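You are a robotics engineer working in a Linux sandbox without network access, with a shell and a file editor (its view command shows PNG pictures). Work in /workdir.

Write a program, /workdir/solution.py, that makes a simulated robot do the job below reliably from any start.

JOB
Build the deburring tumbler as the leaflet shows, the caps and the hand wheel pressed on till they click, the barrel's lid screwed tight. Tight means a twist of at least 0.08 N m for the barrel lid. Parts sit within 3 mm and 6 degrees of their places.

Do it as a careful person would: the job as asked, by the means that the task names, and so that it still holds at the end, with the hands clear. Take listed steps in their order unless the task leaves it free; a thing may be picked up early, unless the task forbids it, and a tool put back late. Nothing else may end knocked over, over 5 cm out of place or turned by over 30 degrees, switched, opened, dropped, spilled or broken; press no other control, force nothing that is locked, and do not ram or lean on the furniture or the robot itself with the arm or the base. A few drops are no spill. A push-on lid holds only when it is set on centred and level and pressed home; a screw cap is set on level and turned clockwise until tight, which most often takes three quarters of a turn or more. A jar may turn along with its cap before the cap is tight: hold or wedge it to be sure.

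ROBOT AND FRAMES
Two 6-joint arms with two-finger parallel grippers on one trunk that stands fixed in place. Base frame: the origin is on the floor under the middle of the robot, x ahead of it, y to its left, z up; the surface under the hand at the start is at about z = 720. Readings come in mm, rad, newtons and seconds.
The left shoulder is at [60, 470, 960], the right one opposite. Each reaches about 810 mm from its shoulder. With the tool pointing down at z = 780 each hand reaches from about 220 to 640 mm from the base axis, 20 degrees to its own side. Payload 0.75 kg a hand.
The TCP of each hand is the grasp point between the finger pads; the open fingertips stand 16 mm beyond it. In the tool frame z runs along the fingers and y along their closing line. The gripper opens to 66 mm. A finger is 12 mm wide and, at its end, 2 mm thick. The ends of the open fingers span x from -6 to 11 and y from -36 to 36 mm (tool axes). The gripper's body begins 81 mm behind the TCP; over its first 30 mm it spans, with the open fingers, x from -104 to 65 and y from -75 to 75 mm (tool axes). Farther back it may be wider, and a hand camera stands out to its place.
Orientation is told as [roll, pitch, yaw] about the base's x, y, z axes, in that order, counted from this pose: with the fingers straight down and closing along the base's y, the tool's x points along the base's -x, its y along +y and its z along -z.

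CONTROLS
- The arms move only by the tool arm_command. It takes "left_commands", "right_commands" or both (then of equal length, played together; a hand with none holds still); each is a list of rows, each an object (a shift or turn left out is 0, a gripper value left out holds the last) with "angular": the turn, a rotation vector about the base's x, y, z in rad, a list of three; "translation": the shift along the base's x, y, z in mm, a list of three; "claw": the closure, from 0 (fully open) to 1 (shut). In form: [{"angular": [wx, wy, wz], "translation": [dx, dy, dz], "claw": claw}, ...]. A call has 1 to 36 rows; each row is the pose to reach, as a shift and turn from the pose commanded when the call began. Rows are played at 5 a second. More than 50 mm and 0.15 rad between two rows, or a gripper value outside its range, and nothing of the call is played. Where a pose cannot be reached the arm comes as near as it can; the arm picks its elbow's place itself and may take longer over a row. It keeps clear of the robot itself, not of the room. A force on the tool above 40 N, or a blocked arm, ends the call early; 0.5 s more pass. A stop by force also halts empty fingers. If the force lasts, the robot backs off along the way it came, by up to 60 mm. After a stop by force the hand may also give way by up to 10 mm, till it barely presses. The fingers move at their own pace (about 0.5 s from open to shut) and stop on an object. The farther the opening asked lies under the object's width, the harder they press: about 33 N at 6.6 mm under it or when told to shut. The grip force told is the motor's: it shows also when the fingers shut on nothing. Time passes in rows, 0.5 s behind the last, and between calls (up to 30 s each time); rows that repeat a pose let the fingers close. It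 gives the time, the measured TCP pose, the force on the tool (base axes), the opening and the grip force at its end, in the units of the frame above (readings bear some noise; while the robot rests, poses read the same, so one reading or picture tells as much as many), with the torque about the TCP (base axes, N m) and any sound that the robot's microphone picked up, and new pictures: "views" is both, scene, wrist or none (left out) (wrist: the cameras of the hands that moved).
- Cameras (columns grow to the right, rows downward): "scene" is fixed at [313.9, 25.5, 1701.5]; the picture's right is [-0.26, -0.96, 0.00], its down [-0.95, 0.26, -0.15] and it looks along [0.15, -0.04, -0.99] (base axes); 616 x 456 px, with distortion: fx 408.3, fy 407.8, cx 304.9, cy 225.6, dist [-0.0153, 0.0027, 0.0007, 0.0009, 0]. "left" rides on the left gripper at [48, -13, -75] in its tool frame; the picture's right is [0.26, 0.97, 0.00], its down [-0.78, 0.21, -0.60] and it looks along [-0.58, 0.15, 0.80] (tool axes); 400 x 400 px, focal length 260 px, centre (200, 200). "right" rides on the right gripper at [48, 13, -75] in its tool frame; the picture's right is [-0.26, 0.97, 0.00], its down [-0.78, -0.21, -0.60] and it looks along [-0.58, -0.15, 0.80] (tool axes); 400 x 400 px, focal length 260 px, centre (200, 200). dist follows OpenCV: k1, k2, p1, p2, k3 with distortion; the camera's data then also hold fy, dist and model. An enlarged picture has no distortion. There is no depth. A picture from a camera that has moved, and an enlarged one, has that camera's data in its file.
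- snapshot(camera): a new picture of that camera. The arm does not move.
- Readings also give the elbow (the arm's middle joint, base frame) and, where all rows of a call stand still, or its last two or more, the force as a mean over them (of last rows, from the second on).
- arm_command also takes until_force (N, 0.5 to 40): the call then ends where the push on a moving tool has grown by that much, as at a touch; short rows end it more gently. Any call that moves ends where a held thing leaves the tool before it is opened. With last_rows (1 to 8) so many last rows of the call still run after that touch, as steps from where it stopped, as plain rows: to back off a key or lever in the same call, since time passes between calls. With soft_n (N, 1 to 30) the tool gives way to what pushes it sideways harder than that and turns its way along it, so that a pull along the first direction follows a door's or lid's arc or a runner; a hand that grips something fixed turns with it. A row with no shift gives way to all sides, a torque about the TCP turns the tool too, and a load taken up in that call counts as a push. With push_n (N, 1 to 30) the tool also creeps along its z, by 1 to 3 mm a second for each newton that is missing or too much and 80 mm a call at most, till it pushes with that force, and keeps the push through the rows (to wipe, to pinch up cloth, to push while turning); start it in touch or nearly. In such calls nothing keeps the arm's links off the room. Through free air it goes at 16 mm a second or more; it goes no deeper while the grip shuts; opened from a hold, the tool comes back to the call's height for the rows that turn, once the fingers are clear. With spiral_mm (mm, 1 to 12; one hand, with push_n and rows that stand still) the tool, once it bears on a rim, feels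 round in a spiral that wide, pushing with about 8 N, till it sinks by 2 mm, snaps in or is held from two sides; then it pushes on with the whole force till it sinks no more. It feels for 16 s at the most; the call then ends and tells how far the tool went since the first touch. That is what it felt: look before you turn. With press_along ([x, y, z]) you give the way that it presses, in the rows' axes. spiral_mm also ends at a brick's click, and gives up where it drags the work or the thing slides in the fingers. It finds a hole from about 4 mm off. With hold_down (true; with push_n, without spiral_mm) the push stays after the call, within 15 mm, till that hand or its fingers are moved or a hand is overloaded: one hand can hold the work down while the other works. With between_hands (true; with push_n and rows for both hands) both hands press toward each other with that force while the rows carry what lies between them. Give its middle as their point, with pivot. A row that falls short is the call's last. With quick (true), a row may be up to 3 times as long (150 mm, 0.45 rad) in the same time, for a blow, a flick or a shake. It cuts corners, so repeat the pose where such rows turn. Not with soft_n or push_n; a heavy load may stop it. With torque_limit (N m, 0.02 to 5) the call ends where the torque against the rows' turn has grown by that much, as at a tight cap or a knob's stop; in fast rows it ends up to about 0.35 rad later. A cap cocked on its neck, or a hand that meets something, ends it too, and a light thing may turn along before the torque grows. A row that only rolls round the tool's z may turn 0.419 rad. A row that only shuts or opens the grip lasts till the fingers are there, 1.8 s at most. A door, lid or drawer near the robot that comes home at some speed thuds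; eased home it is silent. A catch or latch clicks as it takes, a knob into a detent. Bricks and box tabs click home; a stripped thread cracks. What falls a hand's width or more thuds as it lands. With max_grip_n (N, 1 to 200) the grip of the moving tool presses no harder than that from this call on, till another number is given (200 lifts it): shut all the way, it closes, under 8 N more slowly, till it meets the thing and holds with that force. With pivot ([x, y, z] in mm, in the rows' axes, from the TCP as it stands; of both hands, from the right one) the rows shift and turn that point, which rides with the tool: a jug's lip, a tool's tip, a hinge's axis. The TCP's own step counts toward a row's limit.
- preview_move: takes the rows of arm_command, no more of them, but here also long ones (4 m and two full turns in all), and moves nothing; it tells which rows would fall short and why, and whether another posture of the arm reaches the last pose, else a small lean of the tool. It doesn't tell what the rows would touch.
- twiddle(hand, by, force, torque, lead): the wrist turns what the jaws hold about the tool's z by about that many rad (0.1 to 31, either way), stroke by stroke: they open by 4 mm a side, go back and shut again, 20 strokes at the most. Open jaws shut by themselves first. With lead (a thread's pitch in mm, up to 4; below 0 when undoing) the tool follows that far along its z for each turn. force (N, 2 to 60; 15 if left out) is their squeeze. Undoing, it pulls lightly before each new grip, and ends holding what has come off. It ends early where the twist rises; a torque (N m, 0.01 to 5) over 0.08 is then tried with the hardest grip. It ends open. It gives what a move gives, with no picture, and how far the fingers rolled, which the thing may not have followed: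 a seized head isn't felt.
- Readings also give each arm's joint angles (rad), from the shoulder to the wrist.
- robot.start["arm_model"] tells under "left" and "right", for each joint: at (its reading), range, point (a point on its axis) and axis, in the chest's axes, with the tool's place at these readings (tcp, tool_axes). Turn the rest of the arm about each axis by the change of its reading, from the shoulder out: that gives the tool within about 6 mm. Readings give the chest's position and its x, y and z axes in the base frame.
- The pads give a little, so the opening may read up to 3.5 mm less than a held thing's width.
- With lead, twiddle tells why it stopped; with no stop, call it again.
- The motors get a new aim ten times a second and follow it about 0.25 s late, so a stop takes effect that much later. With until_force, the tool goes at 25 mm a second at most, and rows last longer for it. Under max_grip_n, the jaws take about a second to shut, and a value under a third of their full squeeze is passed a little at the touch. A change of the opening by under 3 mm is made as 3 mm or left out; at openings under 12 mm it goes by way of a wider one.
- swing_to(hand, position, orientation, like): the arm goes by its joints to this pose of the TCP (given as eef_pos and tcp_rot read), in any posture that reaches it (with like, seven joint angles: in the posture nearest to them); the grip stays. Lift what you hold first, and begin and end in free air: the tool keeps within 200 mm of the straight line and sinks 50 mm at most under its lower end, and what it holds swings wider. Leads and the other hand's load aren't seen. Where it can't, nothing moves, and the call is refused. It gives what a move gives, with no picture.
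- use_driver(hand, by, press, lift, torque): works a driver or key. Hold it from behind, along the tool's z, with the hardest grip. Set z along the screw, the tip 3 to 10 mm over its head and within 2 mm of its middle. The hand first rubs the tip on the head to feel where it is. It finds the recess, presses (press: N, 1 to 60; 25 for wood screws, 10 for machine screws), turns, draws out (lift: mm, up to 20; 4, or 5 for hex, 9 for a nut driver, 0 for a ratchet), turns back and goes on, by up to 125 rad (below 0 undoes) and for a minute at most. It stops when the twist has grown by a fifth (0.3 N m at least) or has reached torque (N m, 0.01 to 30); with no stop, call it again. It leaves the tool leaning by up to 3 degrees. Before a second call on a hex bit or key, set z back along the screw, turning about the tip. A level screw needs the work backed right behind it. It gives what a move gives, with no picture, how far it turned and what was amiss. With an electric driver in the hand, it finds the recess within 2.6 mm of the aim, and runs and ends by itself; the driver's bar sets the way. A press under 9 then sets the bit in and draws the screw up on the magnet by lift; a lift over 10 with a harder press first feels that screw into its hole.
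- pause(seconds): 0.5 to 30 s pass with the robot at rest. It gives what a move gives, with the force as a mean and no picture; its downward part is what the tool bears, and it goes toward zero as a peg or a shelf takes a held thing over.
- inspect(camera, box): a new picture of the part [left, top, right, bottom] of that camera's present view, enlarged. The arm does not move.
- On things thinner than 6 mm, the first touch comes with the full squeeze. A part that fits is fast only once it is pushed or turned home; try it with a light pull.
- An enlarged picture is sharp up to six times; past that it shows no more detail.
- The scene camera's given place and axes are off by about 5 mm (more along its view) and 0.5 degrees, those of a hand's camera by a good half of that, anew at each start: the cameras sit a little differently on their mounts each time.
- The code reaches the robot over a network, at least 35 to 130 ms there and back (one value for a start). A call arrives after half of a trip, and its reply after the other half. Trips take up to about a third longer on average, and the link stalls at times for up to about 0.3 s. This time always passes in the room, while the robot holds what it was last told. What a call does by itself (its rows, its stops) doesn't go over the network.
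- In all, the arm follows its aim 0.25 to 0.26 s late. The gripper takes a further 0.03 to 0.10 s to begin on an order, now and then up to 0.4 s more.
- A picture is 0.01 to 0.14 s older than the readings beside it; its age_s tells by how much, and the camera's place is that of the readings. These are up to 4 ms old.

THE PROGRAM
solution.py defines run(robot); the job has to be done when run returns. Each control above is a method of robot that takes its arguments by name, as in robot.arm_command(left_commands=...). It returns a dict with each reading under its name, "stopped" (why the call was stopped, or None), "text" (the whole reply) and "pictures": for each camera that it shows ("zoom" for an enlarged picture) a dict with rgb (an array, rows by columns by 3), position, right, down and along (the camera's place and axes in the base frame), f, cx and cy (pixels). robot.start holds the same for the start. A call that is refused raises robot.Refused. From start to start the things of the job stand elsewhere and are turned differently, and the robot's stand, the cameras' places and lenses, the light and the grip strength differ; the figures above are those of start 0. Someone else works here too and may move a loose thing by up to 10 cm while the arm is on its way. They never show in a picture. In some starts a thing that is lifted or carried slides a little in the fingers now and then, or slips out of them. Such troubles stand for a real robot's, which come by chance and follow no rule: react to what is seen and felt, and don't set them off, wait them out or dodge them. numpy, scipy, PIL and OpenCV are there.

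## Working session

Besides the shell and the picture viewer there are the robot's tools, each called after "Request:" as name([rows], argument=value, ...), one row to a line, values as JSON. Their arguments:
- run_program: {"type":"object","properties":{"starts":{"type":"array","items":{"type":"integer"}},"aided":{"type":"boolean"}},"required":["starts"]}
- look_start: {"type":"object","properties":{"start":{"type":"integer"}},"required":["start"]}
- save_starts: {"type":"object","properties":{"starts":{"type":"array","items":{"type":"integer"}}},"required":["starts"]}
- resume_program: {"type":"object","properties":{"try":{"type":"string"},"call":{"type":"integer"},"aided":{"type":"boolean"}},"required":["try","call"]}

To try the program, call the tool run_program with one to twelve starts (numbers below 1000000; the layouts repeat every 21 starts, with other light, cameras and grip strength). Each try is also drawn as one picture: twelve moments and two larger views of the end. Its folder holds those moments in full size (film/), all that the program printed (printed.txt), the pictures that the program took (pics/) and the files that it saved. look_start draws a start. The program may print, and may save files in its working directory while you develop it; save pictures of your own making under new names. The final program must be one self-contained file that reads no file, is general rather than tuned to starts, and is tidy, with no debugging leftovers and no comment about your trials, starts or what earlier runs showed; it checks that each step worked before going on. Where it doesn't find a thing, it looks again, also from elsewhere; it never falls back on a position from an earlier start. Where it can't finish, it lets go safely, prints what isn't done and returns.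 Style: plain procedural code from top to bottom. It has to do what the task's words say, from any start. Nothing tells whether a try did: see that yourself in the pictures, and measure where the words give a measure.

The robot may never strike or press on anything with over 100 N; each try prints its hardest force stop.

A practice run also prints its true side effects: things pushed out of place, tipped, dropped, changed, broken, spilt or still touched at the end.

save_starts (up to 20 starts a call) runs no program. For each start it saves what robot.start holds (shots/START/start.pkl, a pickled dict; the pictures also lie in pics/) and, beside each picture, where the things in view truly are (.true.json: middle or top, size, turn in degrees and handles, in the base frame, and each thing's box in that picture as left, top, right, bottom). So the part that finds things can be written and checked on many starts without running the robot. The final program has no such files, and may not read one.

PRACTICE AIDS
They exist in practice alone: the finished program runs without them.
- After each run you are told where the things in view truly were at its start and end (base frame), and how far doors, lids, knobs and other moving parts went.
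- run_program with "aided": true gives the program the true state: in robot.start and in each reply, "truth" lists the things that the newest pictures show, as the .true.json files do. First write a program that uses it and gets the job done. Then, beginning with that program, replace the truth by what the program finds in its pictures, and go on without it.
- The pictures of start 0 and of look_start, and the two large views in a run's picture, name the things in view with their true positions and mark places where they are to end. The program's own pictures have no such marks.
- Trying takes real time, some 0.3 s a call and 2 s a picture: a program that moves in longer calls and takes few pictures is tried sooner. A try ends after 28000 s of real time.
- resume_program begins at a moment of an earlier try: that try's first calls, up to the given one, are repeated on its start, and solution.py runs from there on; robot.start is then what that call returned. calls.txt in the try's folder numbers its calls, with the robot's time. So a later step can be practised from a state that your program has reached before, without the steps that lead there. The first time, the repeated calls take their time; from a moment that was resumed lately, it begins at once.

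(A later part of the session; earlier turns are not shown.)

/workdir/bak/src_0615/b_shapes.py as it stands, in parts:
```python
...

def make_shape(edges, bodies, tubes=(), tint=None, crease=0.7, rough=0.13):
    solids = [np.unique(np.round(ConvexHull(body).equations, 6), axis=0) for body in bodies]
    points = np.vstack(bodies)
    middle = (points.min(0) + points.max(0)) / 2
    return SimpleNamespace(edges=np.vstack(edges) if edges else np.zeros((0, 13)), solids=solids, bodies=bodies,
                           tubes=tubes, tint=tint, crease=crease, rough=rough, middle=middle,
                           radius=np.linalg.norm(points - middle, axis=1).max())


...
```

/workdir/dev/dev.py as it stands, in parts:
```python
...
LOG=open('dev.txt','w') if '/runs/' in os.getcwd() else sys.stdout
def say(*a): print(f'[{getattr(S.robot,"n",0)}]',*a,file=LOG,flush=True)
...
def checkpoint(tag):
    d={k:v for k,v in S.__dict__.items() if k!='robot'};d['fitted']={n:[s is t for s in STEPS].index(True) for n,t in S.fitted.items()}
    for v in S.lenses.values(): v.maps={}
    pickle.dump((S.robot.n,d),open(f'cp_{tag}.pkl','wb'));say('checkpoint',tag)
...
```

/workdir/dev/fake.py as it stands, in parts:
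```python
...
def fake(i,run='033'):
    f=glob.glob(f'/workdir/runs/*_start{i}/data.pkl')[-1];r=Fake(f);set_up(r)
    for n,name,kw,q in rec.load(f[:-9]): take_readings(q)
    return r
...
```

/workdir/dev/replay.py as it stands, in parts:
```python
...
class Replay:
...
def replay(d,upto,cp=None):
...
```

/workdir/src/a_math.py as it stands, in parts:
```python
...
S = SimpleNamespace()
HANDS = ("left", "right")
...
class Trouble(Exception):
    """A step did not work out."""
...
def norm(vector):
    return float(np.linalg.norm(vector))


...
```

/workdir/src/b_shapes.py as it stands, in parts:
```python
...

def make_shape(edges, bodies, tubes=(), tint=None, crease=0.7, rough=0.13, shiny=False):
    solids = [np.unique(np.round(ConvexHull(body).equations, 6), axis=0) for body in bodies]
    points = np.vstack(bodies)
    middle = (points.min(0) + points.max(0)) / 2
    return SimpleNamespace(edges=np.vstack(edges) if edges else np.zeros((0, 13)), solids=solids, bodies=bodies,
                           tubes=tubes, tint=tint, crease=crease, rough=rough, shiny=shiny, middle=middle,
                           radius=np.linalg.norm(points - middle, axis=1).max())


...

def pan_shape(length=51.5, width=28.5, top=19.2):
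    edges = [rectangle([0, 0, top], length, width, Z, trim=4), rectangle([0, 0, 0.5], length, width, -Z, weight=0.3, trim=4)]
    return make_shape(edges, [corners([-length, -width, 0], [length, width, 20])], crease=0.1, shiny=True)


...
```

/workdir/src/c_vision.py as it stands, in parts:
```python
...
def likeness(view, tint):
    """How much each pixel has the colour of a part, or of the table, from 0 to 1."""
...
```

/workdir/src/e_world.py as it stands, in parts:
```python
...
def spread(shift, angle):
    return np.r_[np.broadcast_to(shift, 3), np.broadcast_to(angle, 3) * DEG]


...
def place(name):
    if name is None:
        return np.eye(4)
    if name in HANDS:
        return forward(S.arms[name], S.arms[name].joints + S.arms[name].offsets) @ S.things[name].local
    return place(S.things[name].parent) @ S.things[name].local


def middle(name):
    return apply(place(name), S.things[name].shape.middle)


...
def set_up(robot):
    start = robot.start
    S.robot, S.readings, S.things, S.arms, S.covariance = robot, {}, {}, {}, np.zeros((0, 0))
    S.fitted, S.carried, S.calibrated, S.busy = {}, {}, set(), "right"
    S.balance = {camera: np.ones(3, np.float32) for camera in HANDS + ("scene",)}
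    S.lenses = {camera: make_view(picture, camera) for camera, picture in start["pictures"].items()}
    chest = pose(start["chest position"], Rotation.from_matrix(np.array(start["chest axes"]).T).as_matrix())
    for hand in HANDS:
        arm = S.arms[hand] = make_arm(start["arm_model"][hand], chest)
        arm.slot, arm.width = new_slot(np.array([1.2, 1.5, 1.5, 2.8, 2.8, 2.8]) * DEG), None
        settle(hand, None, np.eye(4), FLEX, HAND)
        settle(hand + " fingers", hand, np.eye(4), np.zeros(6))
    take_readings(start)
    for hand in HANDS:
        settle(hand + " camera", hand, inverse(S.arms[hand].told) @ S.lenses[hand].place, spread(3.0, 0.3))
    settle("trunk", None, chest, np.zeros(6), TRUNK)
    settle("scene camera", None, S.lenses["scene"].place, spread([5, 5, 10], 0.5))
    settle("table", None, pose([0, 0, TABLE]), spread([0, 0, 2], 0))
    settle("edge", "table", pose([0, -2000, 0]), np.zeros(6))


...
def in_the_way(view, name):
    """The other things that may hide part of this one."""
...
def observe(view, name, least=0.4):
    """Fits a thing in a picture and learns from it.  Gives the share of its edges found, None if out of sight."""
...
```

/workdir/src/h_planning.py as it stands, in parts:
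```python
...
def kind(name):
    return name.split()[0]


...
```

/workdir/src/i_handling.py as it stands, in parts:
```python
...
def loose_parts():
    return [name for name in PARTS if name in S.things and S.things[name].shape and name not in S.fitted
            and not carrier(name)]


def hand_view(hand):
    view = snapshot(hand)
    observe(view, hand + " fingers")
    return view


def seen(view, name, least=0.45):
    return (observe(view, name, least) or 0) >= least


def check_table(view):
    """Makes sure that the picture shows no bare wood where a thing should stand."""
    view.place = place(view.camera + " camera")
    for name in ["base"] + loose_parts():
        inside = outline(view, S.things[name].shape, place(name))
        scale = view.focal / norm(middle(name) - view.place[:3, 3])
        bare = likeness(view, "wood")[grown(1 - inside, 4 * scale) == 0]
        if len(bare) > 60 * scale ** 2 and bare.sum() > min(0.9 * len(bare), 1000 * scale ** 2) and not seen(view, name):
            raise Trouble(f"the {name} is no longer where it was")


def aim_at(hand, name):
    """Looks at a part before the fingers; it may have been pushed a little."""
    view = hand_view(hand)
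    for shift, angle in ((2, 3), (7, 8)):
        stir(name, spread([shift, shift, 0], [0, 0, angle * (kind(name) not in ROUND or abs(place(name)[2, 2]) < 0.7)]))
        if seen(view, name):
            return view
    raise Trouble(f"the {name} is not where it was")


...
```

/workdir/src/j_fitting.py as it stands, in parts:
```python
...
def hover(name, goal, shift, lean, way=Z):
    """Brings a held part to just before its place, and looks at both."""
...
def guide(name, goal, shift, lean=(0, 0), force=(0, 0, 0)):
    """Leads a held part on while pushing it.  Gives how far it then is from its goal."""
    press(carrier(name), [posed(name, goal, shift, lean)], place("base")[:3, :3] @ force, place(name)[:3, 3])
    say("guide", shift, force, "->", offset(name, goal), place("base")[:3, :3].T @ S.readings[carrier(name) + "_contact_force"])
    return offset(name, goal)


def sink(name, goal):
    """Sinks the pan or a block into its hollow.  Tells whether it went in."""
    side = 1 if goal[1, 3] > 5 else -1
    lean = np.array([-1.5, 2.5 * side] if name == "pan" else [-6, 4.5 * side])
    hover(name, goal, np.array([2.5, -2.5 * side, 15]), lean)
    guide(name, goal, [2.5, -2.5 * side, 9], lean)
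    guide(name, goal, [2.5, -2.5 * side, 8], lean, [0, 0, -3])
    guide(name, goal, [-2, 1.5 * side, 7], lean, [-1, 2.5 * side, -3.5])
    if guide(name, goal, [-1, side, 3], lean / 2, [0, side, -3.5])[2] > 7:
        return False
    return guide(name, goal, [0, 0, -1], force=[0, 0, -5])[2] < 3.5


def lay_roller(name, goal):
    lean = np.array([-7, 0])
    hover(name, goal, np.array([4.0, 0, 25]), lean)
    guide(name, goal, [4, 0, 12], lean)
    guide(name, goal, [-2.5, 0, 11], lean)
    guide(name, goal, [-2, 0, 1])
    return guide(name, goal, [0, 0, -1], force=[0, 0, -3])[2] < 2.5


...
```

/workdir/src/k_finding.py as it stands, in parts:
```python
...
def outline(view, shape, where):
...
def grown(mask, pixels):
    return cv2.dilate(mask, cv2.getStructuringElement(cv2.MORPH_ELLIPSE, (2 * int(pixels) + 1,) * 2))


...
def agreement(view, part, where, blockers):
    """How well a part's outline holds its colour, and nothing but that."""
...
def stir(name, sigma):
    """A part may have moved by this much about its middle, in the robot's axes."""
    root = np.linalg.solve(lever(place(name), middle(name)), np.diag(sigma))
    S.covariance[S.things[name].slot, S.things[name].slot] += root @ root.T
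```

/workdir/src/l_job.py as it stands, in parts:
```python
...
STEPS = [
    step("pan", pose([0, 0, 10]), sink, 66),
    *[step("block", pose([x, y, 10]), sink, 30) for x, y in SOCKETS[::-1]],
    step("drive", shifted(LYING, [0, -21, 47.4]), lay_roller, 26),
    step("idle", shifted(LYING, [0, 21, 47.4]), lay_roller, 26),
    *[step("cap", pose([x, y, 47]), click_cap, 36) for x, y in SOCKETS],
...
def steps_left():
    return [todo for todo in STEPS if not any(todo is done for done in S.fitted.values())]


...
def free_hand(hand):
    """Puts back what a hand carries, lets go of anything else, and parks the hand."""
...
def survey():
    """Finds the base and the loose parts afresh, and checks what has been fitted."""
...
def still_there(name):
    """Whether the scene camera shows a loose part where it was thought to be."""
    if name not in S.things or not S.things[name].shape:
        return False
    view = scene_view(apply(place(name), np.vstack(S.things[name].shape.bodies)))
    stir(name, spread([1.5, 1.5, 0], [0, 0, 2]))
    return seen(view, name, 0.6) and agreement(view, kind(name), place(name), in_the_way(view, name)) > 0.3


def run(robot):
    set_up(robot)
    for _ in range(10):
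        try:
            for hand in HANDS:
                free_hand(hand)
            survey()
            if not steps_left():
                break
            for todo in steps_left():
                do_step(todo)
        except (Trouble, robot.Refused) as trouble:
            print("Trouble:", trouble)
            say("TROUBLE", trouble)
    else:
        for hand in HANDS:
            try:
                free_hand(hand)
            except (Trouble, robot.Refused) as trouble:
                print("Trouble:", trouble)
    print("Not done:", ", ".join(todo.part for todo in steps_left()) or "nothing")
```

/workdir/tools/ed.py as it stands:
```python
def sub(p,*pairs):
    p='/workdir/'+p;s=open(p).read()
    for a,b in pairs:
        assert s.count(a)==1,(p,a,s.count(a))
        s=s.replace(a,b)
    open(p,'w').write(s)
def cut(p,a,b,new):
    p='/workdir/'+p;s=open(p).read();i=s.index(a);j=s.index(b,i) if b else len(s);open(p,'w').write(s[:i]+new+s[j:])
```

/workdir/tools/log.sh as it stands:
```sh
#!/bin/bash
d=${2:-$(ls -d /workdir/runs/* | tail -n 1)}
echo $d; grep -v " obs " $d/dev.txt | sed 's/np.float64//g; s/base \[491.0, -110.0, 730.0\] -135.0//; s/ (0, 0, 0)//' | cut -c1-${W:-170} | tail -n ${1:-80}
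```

View /workdir/v/t.png

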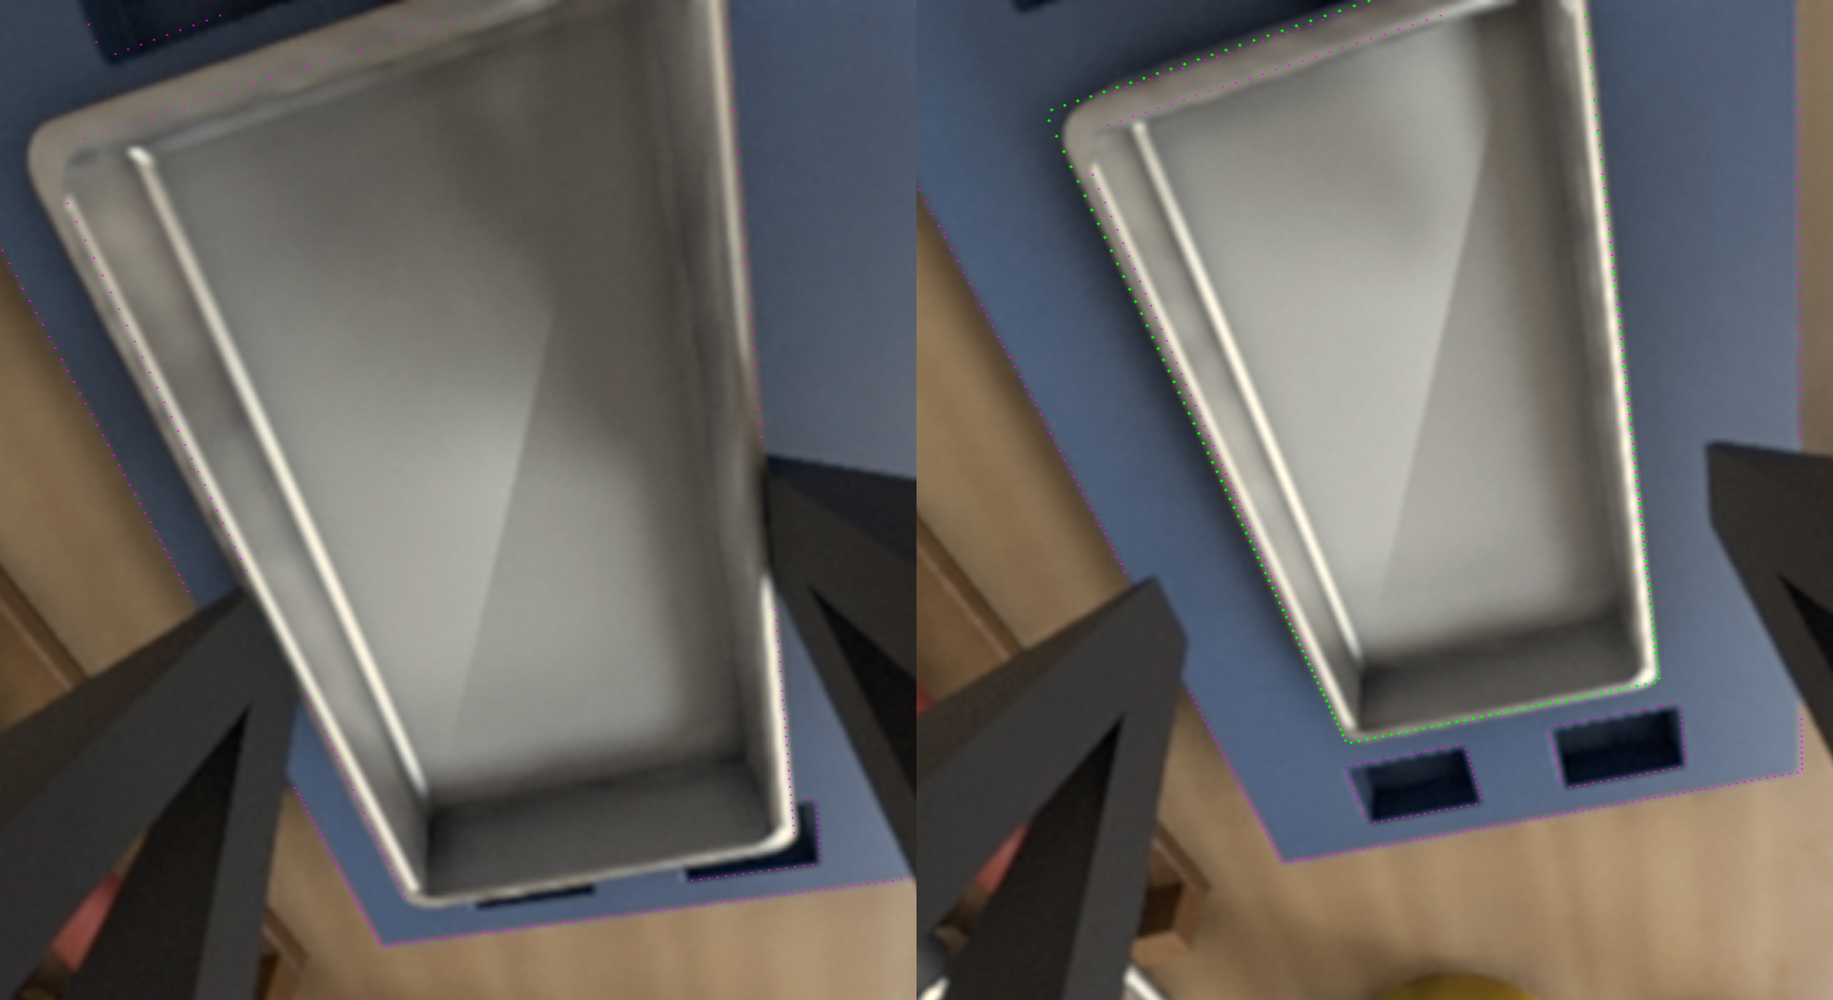

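```bash
cd /workdir && python3 - <<'EOF'
exec(open('tools/ed.py').read())
sub('src/b_shapes.py',("[length, width, 20])], crease=0.1","[length, width, top])], crease=0.1"),("def pan_shape(length=51.5, width=28.5, top=19.2):","def pan_shape(length=51.3, width=28.4, top=19.4):"))
EOF
export OMP_NUM_THREADS=1 OPENBLAS_NUM_THREADS=1; cat > /tmp/t.py <<'EOF'
exec(open('/workdir/dev/replay.py').read())
import io
GAIN,LUM=float(sys.argv[1]),float(sys.argv[2])
for d,n in (('034_start6',90),('034_start0',85)):
    r=Replay('/workdir/runs/'+d,n);LOG=io.StringIO()
    try: run(r)
    except (Stop,AssertionError) as e: print(repr(e))
    print('\n'.join(l[:90] for l in LOG.getvalue().split('\n') if ('pan' in l and 'survey' not in l) or '[0, 0, -1]' in l))
EOF
python3 /tmp/t.py 1 1 > /tmp/a & python3 /tmp/t.py 1.5 .4 > /tmp/b; wait; pr -m -t -w 184 /tmp/a /tmp/b | expand
```

```text
Trouble: the pan is not where it was                                                        Trouble: the pan is not where it was
Stop()                                                                                      Stop()
[13] pan [ -10.94 -114.64   19.99] 6154 1.816108863545652                                   [13] pan [ -10.94 -114.64   19.99] 6154 1.618454871130504
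[13]   obs scene 2519 pan 0.89 [ 0.   -0.13 -0.32 -0.01 -0.   -0.  ] sd [4.91 5.05 1.13 0.  [13]   obs scene 2519 pan 0.73 [-0.01 -0.03 -0.05 -0.   -0.    0.  ] sd [4.91 5.05 1.13 0.
[55] ==== take pan right 0 57 3.2 [ -10.68 -115.85   -0.01   -0.      0.   -168.16]         [55] ==== take pan right 0 57 3.2 [ -11.23 -115.97   -0.01   -0.      0.   -168.15]
[57]   obs right 259 pan 0.11 [ 0.  0.  0. -0.  0.  0.] sd [2.29 2.23 0.97 0.31 0.32 3.02]  [57]   obs right 259 pan 0.07 [ 0. -0. -0. -0.  0. -0.] sd [2.29 2.23 0.97 0.31 0.32 3.02]
[57]   obs right 259 pan 0.13 [ 0.  0.  0. -0.  0.  0.] sd [7.36 7.35 0.97 0.31 0.32 8.55]  [57]   obs right 259 pan 0.08 [ 0. -0. -0. -0.  0. -0.] sd [7.37 7.35 0.97 0.31 0.32 8.55]
[57] TROUBLE the pan is not where it was                                                    [57] TROUBLE the pan is not where it was
[63]   obs scene 2585 pan 0.08 [ 0.  0.  0.  0.  0. -0.] sd [7.43 7.44 0.73 0.09 0.09 8.78  [63]   obs scene 2585 pan 0.46 [-0.  0. -0. -0.  0. -0.] sd [7.43 7.44 0.74 0.09 0.09 8.78
[77] pan [ -77.54 -145.72   19.99] 6129 1.8326689761399462                                  [77] pan [ -77.52 -145.7    19.99] 6127 1.8992528229570556
[77]   obs scene 2485 pan 0.96 [-0.   -0.01 -0.09 -0.    0.    0.01] sd [4.14 4.11 0.72 0.  [77]   obs scene 2485 pan 0.96 [ 0.13 -0.07 -0.31 -0.01  0.01 -0.05] sd [4.14 4.11 0.73 0.
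[77] ==== take pan right 30 57 5.1 [ -76.8  -145.89   -0.02   -0.01    0.   -168.51]        [77] ==== take pan right 30 57 5.1 [ -76.81 -145.81   -0.02   -0.01    0.   -168.52]
[79]   obs right 259 pan 0.83 [ 1.96  1.7  -1.77 -0.01 -0.01  0.27] sd [2.43 2.26 1.01 0.3  [79]   obs right 259 pan 0.85 [ 1.8   1.69 -1.57  0.02 -0.04  0.41] sd [2.43 2.26 1.01 0.3
[79]   obs right 259 pan 0.81 [ 0.15  0.12 -0.17  0.05 -0.07 -0.1 ] sd [0.29 0.29 0.3  0.2  [79]   obs right 259 pan 0.84 [ 0.15  0.13 -0.19  0.06 -0.09 -0.1 ] sd [0.3  0.3  0.31 0.2
[85]   obs right 259 pan 0.87 [ 0.09  0.02  0.    0.02 -0.1  -0.19] sd [0.63 0.63 0.61 0.2  [85]   obs right 259 pan 0.88 [ 0.17  0.03 -0.09  0.05 -0.13 -0.24] sd [0.63 0.63 0.61 0.2
[88]   obs right 259 pan 0.93 [ 0.05  0.33  1.23  0.41 -0.21 -0.18] sd [0.57 0.79 1.62 1.4  [88]   obs right 259 pan 0.92 [-0.01  0.15  1.24  0.43 -0.27 -0.28] sd [0.57 0.79 1.62 1.4
[88] hold pan [ 0.57  0.12 -1.31  0.03 -0.49  0.14]                                         [88] hold pan [ 0.72  0.07 -1.48  0.11 -0.62  0.2 ]
[90]   obs right 259 pan 0.8 [ 0.06  0.   -0.2  -0.08 -0.15  0.02] sd [0.51 0.5  1.56 1.1   [90]   obs right 259 pan 0.89 [-0.07 -0.02 -0.11 -0.02 -0.14  0.1 ] sd [0.59 0.57 1.56 1.1
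[90] hold pan [ 0.65  0.08 -1.12  0.16 -0.52  0.05]                                         [90] hold pan [ 0.84  0.1  -1.42  0.15 -0.7   0.07]
                                                                                            Trouble: the pan is not seen at its place
                                                                                            Stop()
                                                                                            [13] pan [  46.16 -112.19   20.  ] 6142 1.8084137328050813
                                                                                            [13]   obs scene 2350 pan 0.9 [ 0.1  -0.01 -0.35  0.   -0.01 -0.01] sd [4.95 5.06 1.14 0.1
                                                                                            [56] ==== take pan right 0 57 2.7 [  47.27 -111.71   -0.01    0.      0.   -171.13]
                                                                                            [58]   obs right 259 pan 0.8 [ 1.57 -0.54 -1.38 -0.05  0.04  0.03] sd [2.23 2.21 0.89 0.31
                                                                                            [63]   obs right 259 pan 0.87 [ 0.4   0.33 -0.03  0.02 -0.01 -0.01] sd [0.46 0.46 0.53 0.2
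                                                                                            [66]   obs right 259 pan 0.83 [ 0.16  0.15 -0.14 -0.13 -0.   -0.16] sd [0.52 0.67 1.62 1.3
                                                                                            [66] hold pan [-1.05 -0.04 -0.02  0.06  0.02  0.14]
                                                                                            [69]   obs right 259 pan 0.82 [ 0.17  0.47  0.66  0.65 -0.54  0.  ] sd [0.48 0.46 1.57 1.1
                                                                                            [69] hold pan [-1.5   0.13 -0.7  -0.03 -0.84  0.16]
                                                                                            [75] guide [0, 0, -1] [0, 0, -5] -> [-0.47 -1.08  2.52] [-15.13   1.25   4.1 ]
                                                                                            [79]   obs right 259 pan 0.88 [-2.68 -1.8   0.08 -2.65  2.4  -0.21] sd [1.11 1.11 1.08 1.5
                                                                                            [79] in place pan 0.8754043322853363 1.09 [ 1.88 -0.81 12.83  0.72 -2.82 -0.48]
                                                                                            [79] TROUBLE the pan is not seen at its place
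                                                                                            [83]   obs scene 1874 pan 0.89 [-0.45 -0.71  0.23  0.11  1.09  0.96] sd [1.07 1.06 1.32 1.
                                                                                            [83] in place pan 0.8902684120033847 1.24 [ 2.7  -0.62 13.04 -0.1  -3.52  0.51]
                                                                                            [85]   obs scene 2440 pan 0.86 [-0.21 -0.18  0.27  0.65  0.37  0.04] sd [1.56 1.54 1.21 1.Traceback (most recent call last):
  File "/tmp/t.py", line 6, in <module>
    try: run(r)
         ~~~^^^
  File "/workdir/src/l_job.py", line 152, in run
    do_step(todo)
    ~~~~~~~^^^^^^
  File "/workdir/src/l_job.py", line 60, in do_step
    if todo.fit(name, goal):
       ~~~~~~~~^^^^^^^^^^^^
  File "/workdir/src/j_fitting.py", line 41, in sink
    hover(name, goal, np.array([2.5, -2.5 * side, 15]), lean)
    ~~~~~^^^^^^^^^^^^^^^^^^^^^^^^^^^^^^^^^^^^^^^^^^^^^^^^^^^^
  File "/workdir/src/j_fitting.py", line 21, in hover
    view = hand_view(hand)
  File "/workdir/src/i_handling.py", line 10, in hand_view
    view = snapshot(hand)
  File "/workdir/src/e_world.py", line 160, in snapshot
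    return make_view(take_readings(S.robot.snapshot(camera=camera))["pictures"][camera], camera)
                     ~~~~~~~~~~~~~~~~~~~~~~~~~~~~~~~~~~~~~~~~~~~~~~~~~~~~~~~~~~^^^^^^^^
KeyError: 'right'
```

```bash
cd /workdir && cp bak/src_0615/c_vision.py src/c_vision.py && python3 - <<'EOF'
exec(open('tools/ed.py').read())
sub('src/b_shapes.py',
("tint=None, crease=0.7, rough=0.13, shiny=False):","tint=None, crease=0.7, rough=0.13):"),
("rough=rough, shiny=shiny, middle=middle,","rough=rough, middle=middle,"),
("crease=0.1, shiny=True)","crease=0.1)"))
cut('src/j_fitting.py','def sink(','def lay_roller','''def sink(name, goal):
    """Sinks the pan or a block into its hollow.  Tells whether it went in."""
    side = 1 if goal[1, 3] > 5 else -1
    lean, sweep = (np.array([-2, 2.5 * side]), 4.0) if name == "pan" else (np.array([-6, 4.5 * side]), 2.3)
    hover(name, goal, np.array([sweep, -2.5 * side, 15]), lean)
    guide(name, goal, [sweep, -2.5 * side, 9], lean)
    guide(name, goal, [sweep, -2.5 * side, 8], lean, [0, 0, -3])
    guide(name, goal, [-sweep, 1.5 * side, 7], lean, [-1, 2.5 * side, -3.5])
    if guide(name, goal, [-sweep / 2, side, 3], lean / 2, [0, side, -3.5])[2] > 7:
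        return False
    return guide(name, goal, [0, 0, -1], force=[0, 0, -5])[2] < 3.5


''')
sub('src/j_fitting.py',('''    view = hand_view(hand)
    if not seen(view, "base", 0.3):''','''    view = hand_view(hand)
    stir("base", spread([0.2, 0.2, 0], [0, 0, 0.1]))
    if not seen(view, "base", 0.3):'''))
cut('src/i_handling.py','def check_table','def aim_at','''def check_table(view):
    """Makes sure that the picture shows no bare wood where a thing should stand; it tells of each spot once."""
    view.place = place(view.camera + " camera")
    for name in ["base"] + loose_parts():
        inside = outline(view, S.things[name].shape, place(name))
        scale = view.focal / norm(middle(name) - view.place[:3, 3])
        bare = likeness(view, "wood")[grown(1 - inside, 4 * scale) == 0]
        if len(bare) < 60 * scale ** 2 or bare.sum() < min(0.9 * len(bare), 1000 * scale ** 2) \\
                or any(norm(spot - middle(name)) < 8 for spot in S.doubted):
            continue
        share = observe(view, name)
        if share is not None and share < 0.35:
            S.doubted.append(middle(name))
            raise Trouble(f"the {name} is no longer where it was")


''')
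sub('src/e_world.py',('S.fitted, S.carried, S.calibrated, S.busy = {}, {}, set(), "right"','S.fitted, S.carried, S.calibrated, S.doubted, S.busy = {}, {}, set(), [], "right"'))
sub('src/l_job.py',('''    return seen(view, name, 0.6) and agreement(view, kind(name), place(name), in_the_way(view, name)) > 0.3''',
'''    on_base = S.things[name].parent == "base"
    return seen(view, name, 0.6) and (on_base or agreement(view, kind(name), place(name), in_the_way(view, name)) > 0.3)'''))
cut('src/l_job.py','def run(robot)',None,'''def run(robot):
    set_up(robot)
    setbacks = []
    while len(setbacks) < 30 and setbacks.count(len(steps_left())) < 6:
        try:
            for hand in HANDS:
                free_hand(hand)
            survey()
            if not steps_left():
                break
            for todo in steps_left():
                do_step(todo)
        except (Trouble, robot.Refused) as trouble:
            print("Trouble:", trouble)
            say("TROUBLE", trouble)
        setbacks.append(len(steps_left()))
    else:
        for hand in HANDS:
            try:
                free_hand(hand)
            except (Trouble, robot.Refused) as trouble:
                print("Trouble:", trouble)
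    print("Not done:", ", ".join(todo.part for todo in steps_left()) or "nothing")
''')
EOF
cat > exp/full.py <<'EOF'
_run=run
_do_step=do_step
def do_step(todo):
    checkpoint(f"{[s is todo for s in STEPS].index(True):02d}{todo.part}_{S.robot.n}");_do_step(todo)
def run(robot):
    import traceback
    try: _run(rec.Rec(robot))
    except Exception: say(traceback.format_exc());raise
    say('END',time.process_time())
EOF
python3 tools/build.py exp/full.py
```

```text
(no output)
```

Request:
run_program(starts=[0,6,3,9], aided=true)

```text
start 0: the program ran to its end; ended at 522 s after 417 calls; force stops 0; side effects: none; picture: runs/035_start0/film.png
truly, at the start (base frame, mm): chip pan middle [379.0, -64.0, 730.0], turned -126.0 degrees; bearing block middle [683.0, 98.0, 743.0], turned -109.0 degrees; bearing block middle [523.0, 125.0, 743.0], turned -179.0 degrees; bearing block middle [619.0, 89.0, 743.0], turned -125.0 degrees; bearing block middle [457.0, 10.0, 743.0], turned -121.0 degrees; drive roller middle [603.0, -161.0, 740.0], turned 140.0 degrees; idle roller middle [648.0, -185.0, 740.0], turned 140.0 degrees; tumbler barrel middle [656.0, -2.0, 769.0], turned 37.0 degrees; bearing cap middle [267.0, -239.0, 726.0], turned -147.0 degrees; bearing cap middle [300.0, -119.0, 726.0], turned -108.0 degrees; bearing cap middle [317.0, -218.0, 726.0], turned -96.0 degrees; bearing cap middle [376.0, -181.0, 726.0], turned -143.0 degrees; hand wheel middle [364.0, -267.0, 729.0], turned 16.0 degrees; barrel lid middle [534.0, -291.0, 727.0], turned 32.0 degrees; tumbler base middle [491.0, -110.0, 730.0], turned -135.0 degrees; leaflet middle [710.0, -328.0, 853.0], turned -135.0 degrees
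truly, at the end (base frame, mm): chip pan middle [490.0, -109.0, 740.0], turned -135.0 degrees; bearing block middle [528.0, -43.0, 754.0], turned -135.0 degrees; bearing block middle [557.0, -74.0, 753.0], turned -135.0 degrees; bearing block middle [426.0, -146.0, 753.0], turned -135.0 degrees; bearing block middle [455.0, -175.0, 753.0], turned -135.0 degrees; drive roller middle [471.0, -100.0, 768.0], turned 132.0 degrees; idle roller middle [649.0, -185.0, 740.0], turned 140.0 degrees; tumbler barrel middle [656.0, -2.0, 769.0], turned 37.0 degrees; bearing cap middle [267.0, -239.0, 726.0], turned -147.0 degrees; bearing cap middle [300.0, -119.0, 726.0], turned -108.0 degrees; bearing cap middle [317.0, -218.0, 726.0], turned -96.0 degrees; bearing cap middle [376.0, -181.0, 726.0], turned -143.0 degrees; hand wheel middle [364.0, -267.0, 729.0], turned 16.0 degrees; barrel lid middle [534.0, -291.0, 727.0], turned 32.0 degrees; leaflet middle [710.0, -328.0, 853.0], turned -135.0 degrees; tumbler base middle [491.0, -110.0, 730.0], turned -135.0 degrees
Trouble: the drive is not seen at its place
Trouble: no drive is to be seen
Trouble: no drive is to be seen
Trouble: no drive is to be seen
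Trouble: no drive is to be seen
Trouble: no drive is to be seen
Trouble: no drive is to be seen
Not done: drive, idle, cap, cap, cap, cap, wheel, barrel, lid

start 6: the program ran to its end; ended at 622 s after 503 calls; force stops 1, the hardest at 41 N; side effects: none; picture: runs/035_start6/film.png
truly, at the start (base frame, mm): chip pan middle [417.0, -20.0, 730.0], turned -123.0 degrees; bearing block middle [522.0, 30.0, 743.0], turned -127.0 degrees; bearing block middle [533.0, 120.0, 743.0], turned -133.0 degrees; bearing block middle [623.0, 96.0, 743.0], turned -122.0 degrees; bearing block middle [583.0, -10.0, 743.0], turned -129.0 degrees; drive roller middle [566.0, -197.0, 740.0], turned 140.0 degrees; idle roller middle [611.0, -221.0, 740.0], turned 140.0 degrees; tumbler barrel middle [649.0, -44.0, 769.0], turned 34.0 degrees; bearing cap middle [251.0, -231.0, 726.0], turned -123.0 degrees; bearing cap middle [349.0, -80.0, 726.0], turned -97.0 degrees; bearing cap middle [313.0, -193.0, 726.0], turned -141.0 degrees; bearing cap middle [346.0, -149.0, 726.0], turned -168.0 degrees; hand wheel middle [396.0, -236.0, 729.0], turned 59.0 degrees; barrel lid middle [344.0, -277.0, 727.0], turned 71.0 degrees; tumbler base middle [491.0, -110.0, 730.0], turned -135.0 degrees; roller rest middle [592.0, -204.0, 731.0], turned -130.0 degrees
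truly, at the end (base frame, mm): chip pan middle [510.0, -26.0, 740.0], turned -147.0 degrees; bearing block middle [559.0, 30.0, 753.0], turned -148.0 degrees; bearing block middle [583.0, 0.0, 759.0], turned -149.0 degrees; bearing block middle [461.0, -64.0, 771.0], turned -149.0 degrees; bearing block middle [437.0, -46.0, 756.0], turned -147.0 degrees; drive roller middle [487.0, -13.0, 769.0], turned 120.0 degrees; idle roller middle [521.0, -30.0, 782.0], turned -72.0 degrees; tumbler barrel middle [649.0, -44.0, 769.0], turned 34.0 degrees; bearing cap middle [457.0, -66.0, 791.0], turned -149.0 degrees; bearing cap middle [349.0, -80.0, 726.0], turned -97.0 degrees; bearing cap middle [592.0, 5.0, 754.0], turned 66.0 degrees; bearing cap middle [559.0, 30.0, 773.0], turned -148.0 degrees; hand wheel middle [396.0, -236.0, 729.0], turned 59.0 degrees; barrel lid middle [344.0, -277.0, 727.0], turned 71.0 degrees; roller rest middle [594.0, -206.0, 731.0], turned -130.0 degrees; leaflet middle [710.0, -328.0, 853.0], turned -135.0 degrees
Trouble: the cap 3 does not go into its place
Could not put the part back: the right arm did not get there: stopped in row 10 (right hand): the force on the tool passed its limit at 41 N (the readings are from after the stop); the commanded pose is now the measured one
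Trouble: the base is not to be seen
Trouble: the base is not to be seen
Trouble: the base is not to be seen
Trouble: the base is not to be seen
Trouble: the base is not to be seen
Not done: cap, cap, wheel, barrel, lid

start 3: the program ran to its end; ended at 354 s after 320 calls; force stops 0; side effects: none; picture: runs/035_start3/film.png
truly, at the start (base frame, mm): chip pan middle [430.0, -8.0, 730.0], turned -131.0 degrees; bearing block middle [564.0, 188.0, 743.0], turned -124.0 degrees; bearing block middle [559.0, 124.0, 743.0], turned -124.0 degrees; bearing block middle [494.0, 49.0, 743.0], turned -128.0 degrees; bearing block middle [515.0, 82.0, 743.0], turned -104.0 degrees; drive roller middle [583.0, -188.0, 740.0], turned 138.0 degrees; idle roller middle [627.0, -213.0, 740.0], turned 138.0 degrees; tumbler barrel middle [668.0, -62.0, 769.0], turned 80.0 degrees; bearing cap middle [241.0, -203.0, 726.0], turned -177.0 degrees; bearing cap middle [333.0, -40.0, 726.0], turned -140.0 degrees; bearing cap middle [291.0, -82.0, 726.0], turned -125.0 degrees; bearing cap middle [335.0, -110.0, 726.0], turned -161.0 degrees; hand wheel middle [386.0, -250.0, 729.0], turned 21.0 degrees; barrel lid middle [346.0, -299.0, 727.0], turned 53.0 degrees; tumbler base middle [491.0, -110.0, 730.0], turned -135.0 degrees; roller rest middle [608.0, -196.0, 731.0], turned -132.0 degrees
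truly, at the end (base frame, mm): chip pan middle [490.0, -110.0, 740.0], turned -135.0 degrees; bearing block middle [557.0, -74.0, 753.0], turned -135.0 degrees; bearing block middle [455.0, -175.0, 753.0], turned -135.0 degrees; bearing block middle [425.0, -146.0, 753.0], turned -135.0 degrees; bearing block middle [527.0, -44.0, 753.0], turned -135.0 degrees; drive roller middle [468.0, -103.0, 767.0], turned 135.0 degrees; idle roller middle [627.0, -213.0, 740.0], turned 138.0 degrees; tumbler barrel middle [668.0, -62.0, 769.0], turned 80.0 degrees; bearing cap middle [241.0, -203.0, 726.0], turned -177.0 degrees; bearing cap middle [333.0, -40.0, 726.0], turned -140.0 degrees; bearing cap middle [291.0, -82.0, 726.0], turned -125.0 degrees; bearing cap middle [335.0, -110.0, 726.0], turned -161.0 degrees; hand wheel middle [386.0, -250.0, 729.0], turned 21.0 degrees; barrel lid middle [346.0, -299.0, 727.0], turned 53.0 degrees; leaflet middle [710.0, -328.0, 853.0], turned -135.0 degrees; tumbler base middle [491.0, -110.0, 730.0], turned -135.0 degrees
Trouble: no grip takes the idle to its place
Trouble: no grip takes the idle to its place
Trouble: no grip takes the idle to its place
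Trouble: no grip takes the idle to its place
Trouble: no grip takes the idle to its place
Trouble: no grip takes the idle to its place
Not done: idle, cap, cap, cap, cap, wheel, barrel, lid

start 9: the program ran to its end; ended at 264 s after 231 calls; force stops 0; side effects: none; picture: runs/035_start9/film.png
truly, at the start (base frame, mm): chip pan middle [375.0, -38.0, 730.0], turned -149.0 degrees; bearing block middle [568.0, 115.0, 743.0], turned -160.0 degrees; bearing block middle [455.0, 80.0, 743.0], turned -139.0 degrees; bearing block middle [546.0, 16.0, 743.0], turned -127.0 degrees; bearing block middle [628.0, -33.0, 743.0], turned -157.0 degrees; drive roller middle [603.0, -135.0, 740.0], turned 131.0 degrees; idle roller middle [644.0, -166.0, 740.0], turned 131.0 degrees; tumbler barrel middle [648.0, 40.0, 769.0], turned 35.0 degrees; bearing cap middle [243.0, -228.0, 726.0], turned -135.0 degrees; bearing cap middle [261.0, -119.0, 726.0], turned -92.0 degrees; bearing cap middle [314.0, -273.0, 726.0], turned -122.0 degrees; bearing cap middle [348.0, -176.0, 726.0], turned -150.0 degrees; hand wheel middle [398.0, -236.0, 729.0], turned 66.0 degrees; barrel lid middle [396.0, -336.0, 727.0], turned 32.0 degrees; tumbler base middle [491.0, -110.0, 730.0], turned -135.0 degrees; roller rest middle [627.0, -147.0, 731.0], turned -139.0 degrees
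truly, at the end (base frame, mm): chip pan middle [493.0, -114.0, 750.0], turned -134.0 degrees; bearing block middle [568.0, 115.0, 743.0], turned -160.0 degrees; bearing block middle [455.0, 80.0, 743.0], turned -139.0 degrees; bearing block middle [546.0, 16.0, 743.0], turned -127.0 degrees; bearing block middle [628.0, -33.0, 743.0], turned -157.0 degrees; drive roller middle [603.0, -135.0, 740.0], turned 131.0 degrees; idle roller middle [644.0, -166.0, 740.0], turned 131.0 degrees; tumbler barrel middle [648.0, 40.0, 769.0], turned 35.0 degrees; bearing cap middle [243.0, -228.0, 726.0], turned -135.0 degrees; bearing cap middle [261.0, -119.0, 726.0], turned -92.0 degrees; bearing cap middle [314.0, -273.0, 726.0], turned -122.0 degrees; bearing cap middle [348.0, -176.0, 726.0], turned -150.0 degrees; hand wheel middle [398.0, -236.0, 729.0], turned 66.0 degrees; barrel lid middle [396.0, -336.0, 727.0], turned 32.0 degrees; tumbler base middle [491.0, -110.0, 730.0], turned -135.0 degrees; leaflet middle [724.0, -294.0, 853.0], turned -136.0 degrees
Trouble: the right arm did not get there: stopped in row 8 (right hand): the held thing left the tool; the commanded pose is now the measured one
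Trouble: no pan is to be seen
Trouble: no pan is to be seen
Trouble: no pan is to be seen
Trouble: no pan is to be seen
Trouble: no pan is to be seen
Not done: pan, block, block, block, block, drive, idle, cap, cap, cap, cap, wheel, barrel, lid
```

```bash
cd /workdir; W=210 tools/log.sh 400 runs/035_start9 | sed -n '16,34p' | cut -c1-260; grep -n "" runs/035_start9/calls.txt | sed -n 60,72p | cut -c1-200; echo; W=180 tools/log.sh 400 runs/035_start6 | grep -v "^\[[0-9]*\] \(barrel\|pan\|drive\|idle\|wheel\|lid\|cap\|block\) \[" | grep -A200 "checkpoint 05" | head -120
```

```text
[26] cap [ 164.58 -154.29   19.98] 823 1.9115539198969822
[27] cap [247.11 -86.17  19.97] 534 1.8882139978193737
[28] block [-125.59  -46.88   20.01] 598 1.8711234824316731
[29] block [-148.45   45.23   20.02] 533 1.738518993328291
[30] block [-107.08 -158.26   20.  ] 525 1.7582519544964148
[31] block [-211.83 -102.98   20.02] 463 1.7751214127292885
[32] block [-348.62  103.06   20.04] 314 0.4877342859666748
[33] block [-331.44  120.69   20.04] 142 0.4187580964679245
[53] survey [] [('barrel', '[-216.42    5.68    0.01    0.02    0.09 -117.51]'), ('pan', '[  30.76 -132.42   -0.01    0.     -0.01  165.89]'), ('drive', '[-69.52  99.49  15.19 125.1   -4.68 125.09]'), ('idle', 
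[53] checkpoint 00pan_53
[53] ==== take pan right 0 57 2.8 [  30.76 -132.42   -0.01    0.     -0.01  165.89]
[63] hold pan [-0.96  0.04  1.08 -0.15 -1.5   0.34]
[64]    !! stopped in row 8 (right hand): the held thing left the tool; the commanded pose is now the measured one ['stopped in row 8 (right hand): the held thing left the tool; the commanded pose is now the me
[64] TROUBLE the right arm did not get there: stopped in row 8 (right hand): the held thing left the tool; the commanded pose is now the measured one
[100] pan [296.87 386.53  19.97] 5715 0.4521391302269705
[101] survey ['pan'] [('barrel', '[-216.49    5.45    0.04    0.01    0.1  -117.46]'), ('drive', '[-69.46  99.54  14.3  125.07  -4.76 125.04]'), ('idle', '[-66.51 148.09  18.81  -3.41 -89.94  -3.42]'), ('wheel'
[101] checkpoint 00pan_101
[101] TROUBLE no pan is to be seen
[132] pan [295.27 383.8   19.96] 5001 0.5810212054474013
60:60 62.5 s snapshot
61:61 64.0 s arm_command
62:62 65.4 s arm_command
63:63 65.5 s snapshot
64:64 68.2 s arm_command
65:65 69.1 s arm_command
66:66 70.1 s arm_command
67:67 71.5 s arm_command
68:68 73.1 s arm_command
69:69 73.9 s swing_to
70:70 77.7 s arm_command
71:71 77.8 s inspect
72:72 77.9 s inspect

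[261] checkpoint 05drive_261
[261] ==== take drive right 15 18 1.7 [  -1.53  114.74   17.66 -124.94   -5.   -124.93]
[272] hold drive [-0.16 -0.14 -0.67 -0.05  0.12 -0.14]
[275] hold drive [-0.07 -0.2  -0.39 -0.05  0.42 -0.13]
[276] hover [ 4.03 -0.48 25.39]
[277] guide [4, 0, 12] -> [ 4.4  -0.13 11.72] [-1.9  -0.65  2.9 ]
[278] guide [-2.5, 0, 11] -> [-0.85  0.29  8.77] [12.95 -0.97  0.8 ]
[279] guide [-2, 0, 1] -> [-1.44  0.31  0.13] [-10.32   0.07  -3.7 ]
[280] guide [0, 0, -1] [0, 0, -3] -> [-0.4   0.45 -0.27] [-9.76  0.5  -1.6 ]
[284] in place drive 0.7967778190758851 0.24 [  -0.37  -20.88   47.89 -126.55   -0.22 -127.82]
[284] done drive TRUE drive roller [ 10.6 -20.5  47. ] yaw 135.0 tilt 90 
[284] checkpoint 06idle_284
[284] ==== take idle right 0 18 5.6 [ -5.99 163.58  20.18   3.75 -89.94   3.74]
[294] hold idle [-0.22 -0.15 -2.19 -0.    1.32  0.8 ]
[297] hold idle [-0.25 -0.15 -2.43 -0.    1.59  0.93]
[302] hover [ 5.2   0.05 22.96]
[303] guide [4, 0, 12] -> [ 1.57  0.5  11.59] [-6.01 -0.25  1.6 ]
[304] guide [-2.5, 0, 11] -> [-2.72  0.17 11.16] [19.1  -1.71  2.  ]
[305] guide [-2, 0, 1] -> [-2.79  0.35  2.16] [-17.13   2.57  -1.9 ]
[306] guide [0, 0, -1] [0, 0, -3] -> [-0.79  0.39  0.04] [-15.92   1.8    0.1 ]
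[310] in place idle 0.7732716711995653 0.37 [ -0.59  21.5   47.75 129.68   0.09 124.8 ]
[310] done idle TRUE idle roller [-2.1 21.9 47. ] yaw -45.0 tilt 90 
[310] checkpoint 07cap_310
[310] ==== take cap 4 right 15 30 2.5 [184.78 -66.57  -0.01   0.01  -0.    -5.6 ]
[320] hold cap 4 [ 0.8   0.08 -1.59 -0.    0.12  0.  ]
[323] hold cap 4 [ 0.62  0.07 -1.3  -0.01  0.01 -0.03]
[324] hover [ 0.5   3.45 15.18]
[325] guide [ 0.   3.  11.3] -> [-0.13  3.45 10.09] [15.51 -3.66  2.  ]
[325] poise [-0.13  3.45 10.09]
[326] guide [ 0.  -1.8  9.8] -> [0.16 0.1  8.89] [-14.23   3.38  -4.8 ]
[331] poise [ 1.   -0.72  9.3 ]
[332] guide [0, (-2.0), 6] -> [ 0.6  -0.28  4.59] [-13.94   1.83  -4.6 ]
[333] guide [0, (-1.0), 3] -> [ 0.97 -0.72  2.45] [18.19 -2.65  1.4 ]
[334] guide [0.  0.  3.5] -> [ 0.68 -0.54  2.36] [18.26 -2.02  1.4 ]
[339] poise [-0.56  0.1   4.62]
[340] guide [0, 0, -1] [0, 0, -3] -> [-0.71  0.03  0.77] [ 3.33 -0.33 10.5 ]
[341]    !! None ['heard: snap']
[341] guide [0, 0, -1.6] [0, 0, -6] -> [-0.31  0.11 -0.21] [-1.84  0.13 14.6 ]
[345] in place cap 4 0.7547918724413047 0.39 [-73.13  21.11  46.7    0.32  -0.04   0.14]
[345] done cap 4 TRUE bearing cap [-72.8  20.5  53. ] yaw -135.0 tilt 0 
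[345] checkpoint 08cap_345
[345] ==== take cap 2 right 20 30 2.8 [130.63 -75.02  -0.01   0.    -0.   -32.9 ]
[356] hold cap 2 [-0.07  0.04 -0.58 -0.02 -1.16 -0.01]
[359] hold cap 2 [ 0.1   0.02 -0.41 -0.05 -0.47  0.01]
[364] hover [-0.12 -2.82 16.67]
[365] guide [ 0.  -3.  11.3] -> [ 1.62 -2.33 10.04] [14.92  0.3   1.7 ]
[367] poise [-0.88 -2.66  9.95]
[368] guide [0.  1.8 9.8] -> [-0.29  0.51 10.77] [6.15 0.11 3.3 ]
[370] poise [-0.03  0.64  9.52]
[371] guide [0, (2.0), 6] -> [-0.24  0.43  4.86] [ 9.27 -0.58  1.1 ]
[372] guide [0, (1.0), 3] -> [-1.07  0.51  1.33] [-7.14  0.31  5.6 ]
[373] guide [0.  0.  3.5] -> [0.29 0.62 1.58] [1.13 0.01 1.1 ]
[375] poise [-0.53  0.45  2.74]
[376] guide [0, 0, -1] [0, 0, -3] -> [-1.18  0.31  1.15] [ 7.57 -0.03  9.  ]
[377] guide [0, 0, -1.6] [0, 0, -6] -> [-1.69  0.28  0.92] [ 3.54 -0.12 14.4 ]
[378]    !! None ['heard: snap']
[378] guide [0, 0, -1.9] [0, 0, -9] -> [-0.85  0.32 -0.04] [ 9.55 -0.58 17.4 ]
[382] in place cap 2 0.7671675817153035 0.35 [-72.82 -20.44  47.03   0.06  -0.83  -0.21]
[382] done cap 2 TRUE bearing cap [-72.8 -20.5  53. ] yaw -135.0 tilt 0 
[382] checkpoint 09cap_382
[382] ==== take cap 3 right 10 22 4.4 [255.74 -83.33   0.     0.     0.    12.39]
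[393] hold cap 3 [ 0.68 -0.02 -1.43  0.01 -0.01  0.  ]
[395] hold cap 3 [ 0.71 -0.03 -1.55  0.04  0.44 -0.01]
[402] ==== take cap 3 right 15 30 1.6 [  -1.22 -137.78   -0.07   -0.     -0.    179.55]
[412] hold cap 3 [-0.4  -0.02 -0.07  0.01  1.11 -0.04]
[415] hold cap 3 [-0.6  -0.02 -0.33  0.05  0.98 -0.1 ]
[417] hover [-0.04  3.24 15.57]
[418] guide [ 0.   3.  11.3] -> [-0.21  3.34 11.07] [ 1.49 -0.06  2.  ]
[420] poise [0.39 2.8  9.11]
[421] guide [ 0.  -1.8  9.8] -> [0.06 0.18 8.97] [-10.07   4.18  -5.  ]
[423] poise [-0.04 -1.33  9.27]
[424] guide [0, (-2.0), 6] -> [ 0.18 -0.69  4.55] [-10.62   2.48  -4.5 ]
[425] guide [0, (-1.0), 3] -> [ 0.23 -0.97  2.26] [ 8.99 -1.15  1.6 ]
[426] guide [0.  0.  3.5] -> [0.56 0.19 2.47] [ 5.24 -0.53 -0.9 ]
[427] poise [0.23 0.51 2.76]
[428]    !! None ['heard: snap']
[428] guide [0, 0, -1] [0, 0, -3] -> [-0.1   0.25  0.5 ] [-2.69  0.27 12.8 ]
[429] guide [0, 0, -1.6] [0, 0, -6] -> [0.07 0.25 0.4 ] [ 0.07  0.35 16.5 ]
[430] guide [0, 0, -1.9] [0, 0, -9] -> [-0.02  0.25  0.3 ] [-1.84  0.13 21.5 ]
[431] guide [0, 0, -2.2] [0, 0, -12] -> [0.14 0.26 0.2 ] [ 0.64 -0.63 24.1 ]
[432] guide [0, 0, -2.5] [0, 0, -15] -> [0.21 0.33 0.1 ] [-3.05  0.9  29.  ]
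[433] guide [0, 0, -2.8] [0, 0, -18] -> [0.51 0.31 0.03] [ 0.35  0.36 30.7 ]
[434] guide [0, 0, -3.1] [0, 0, -21] -> [ 0.11  0.28 -0.18] [-4.89  0.75 36.6 ]
[434] FIT FAILED cap 3
[437]    !! None ['heard: pop']
[439] hold cap 3 [-0.62 -0.04 -0.33  0.08  1.4  -0.11]
[440] hover [ 0.93  3.07 15.17]
[441] guide [ 0.   3.  11.3] -> [ 0.97  2.95 11.87] [-0.64 -0.07  4.  ]
[442] poise [0.01 2.92 9.85]
[443] guide [ 0.  -1.8  9.8] -> [0.32 0.43 8.84] [-10.56   3.97  -5.8 ]
[445] poise [ 0.31 -1.52  9.26]
[446] guide [0, (-2.0), 6] -> [-2.59 -5.22 10.83] [-7.64  0.8   2.4 ]
[447] guide [0, (-1.0), 3] -> [-4.55 -3.72 10.25] [10.77 -3.04 12.5 ]
[447] FIT FAILED cap 3
[452] hold cap 3 [-0.63 -0.04 -0.27  0.08  1.97 -0.09]
[457] hover [ 0.46  2.94 15.43]
[458] guide [ 0.   3.  11.3] -> [ 0.22  2.26 10.64] [-0.92 -0.08  3.9 ]
[459] poise [0.11 3.43 9.8 ]
[460] guide [ 0.  -1.8  9.8] -> [0.34 0.23 8.81] [-12.18   3.6   -4.5 ]
[464] poise [ 0.03 -0.8   9.21]
[465] guide [0, (-2.0), 6] -> [-2.37 -5.45 10.82] [-5.94 -0.46  0.2 ]
[466] guide [0, (-1.0), 3] -> [-3.59 -3.55 10.15] [ 7.44 -2.29 13.2 ]
[466] FIT FAILED cap 3
[468] TROUBLE the cap 3 does not go into its place
[473]    !! stopped in row 10 (right hand): the force on the tool passed its limit at 41 N (the readings are from after the stop); the commanded pose is now the measured one ['stop
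[479] TROUBLE the base is not to be seen
[485] TROUBLE the base is not to be seen
[491] TROUBLE the base is not to be seen
[497] TROUBLE the base is not to be seen
[501] TROUBLE the base is not to be seen
[503] END 32.097953488
```

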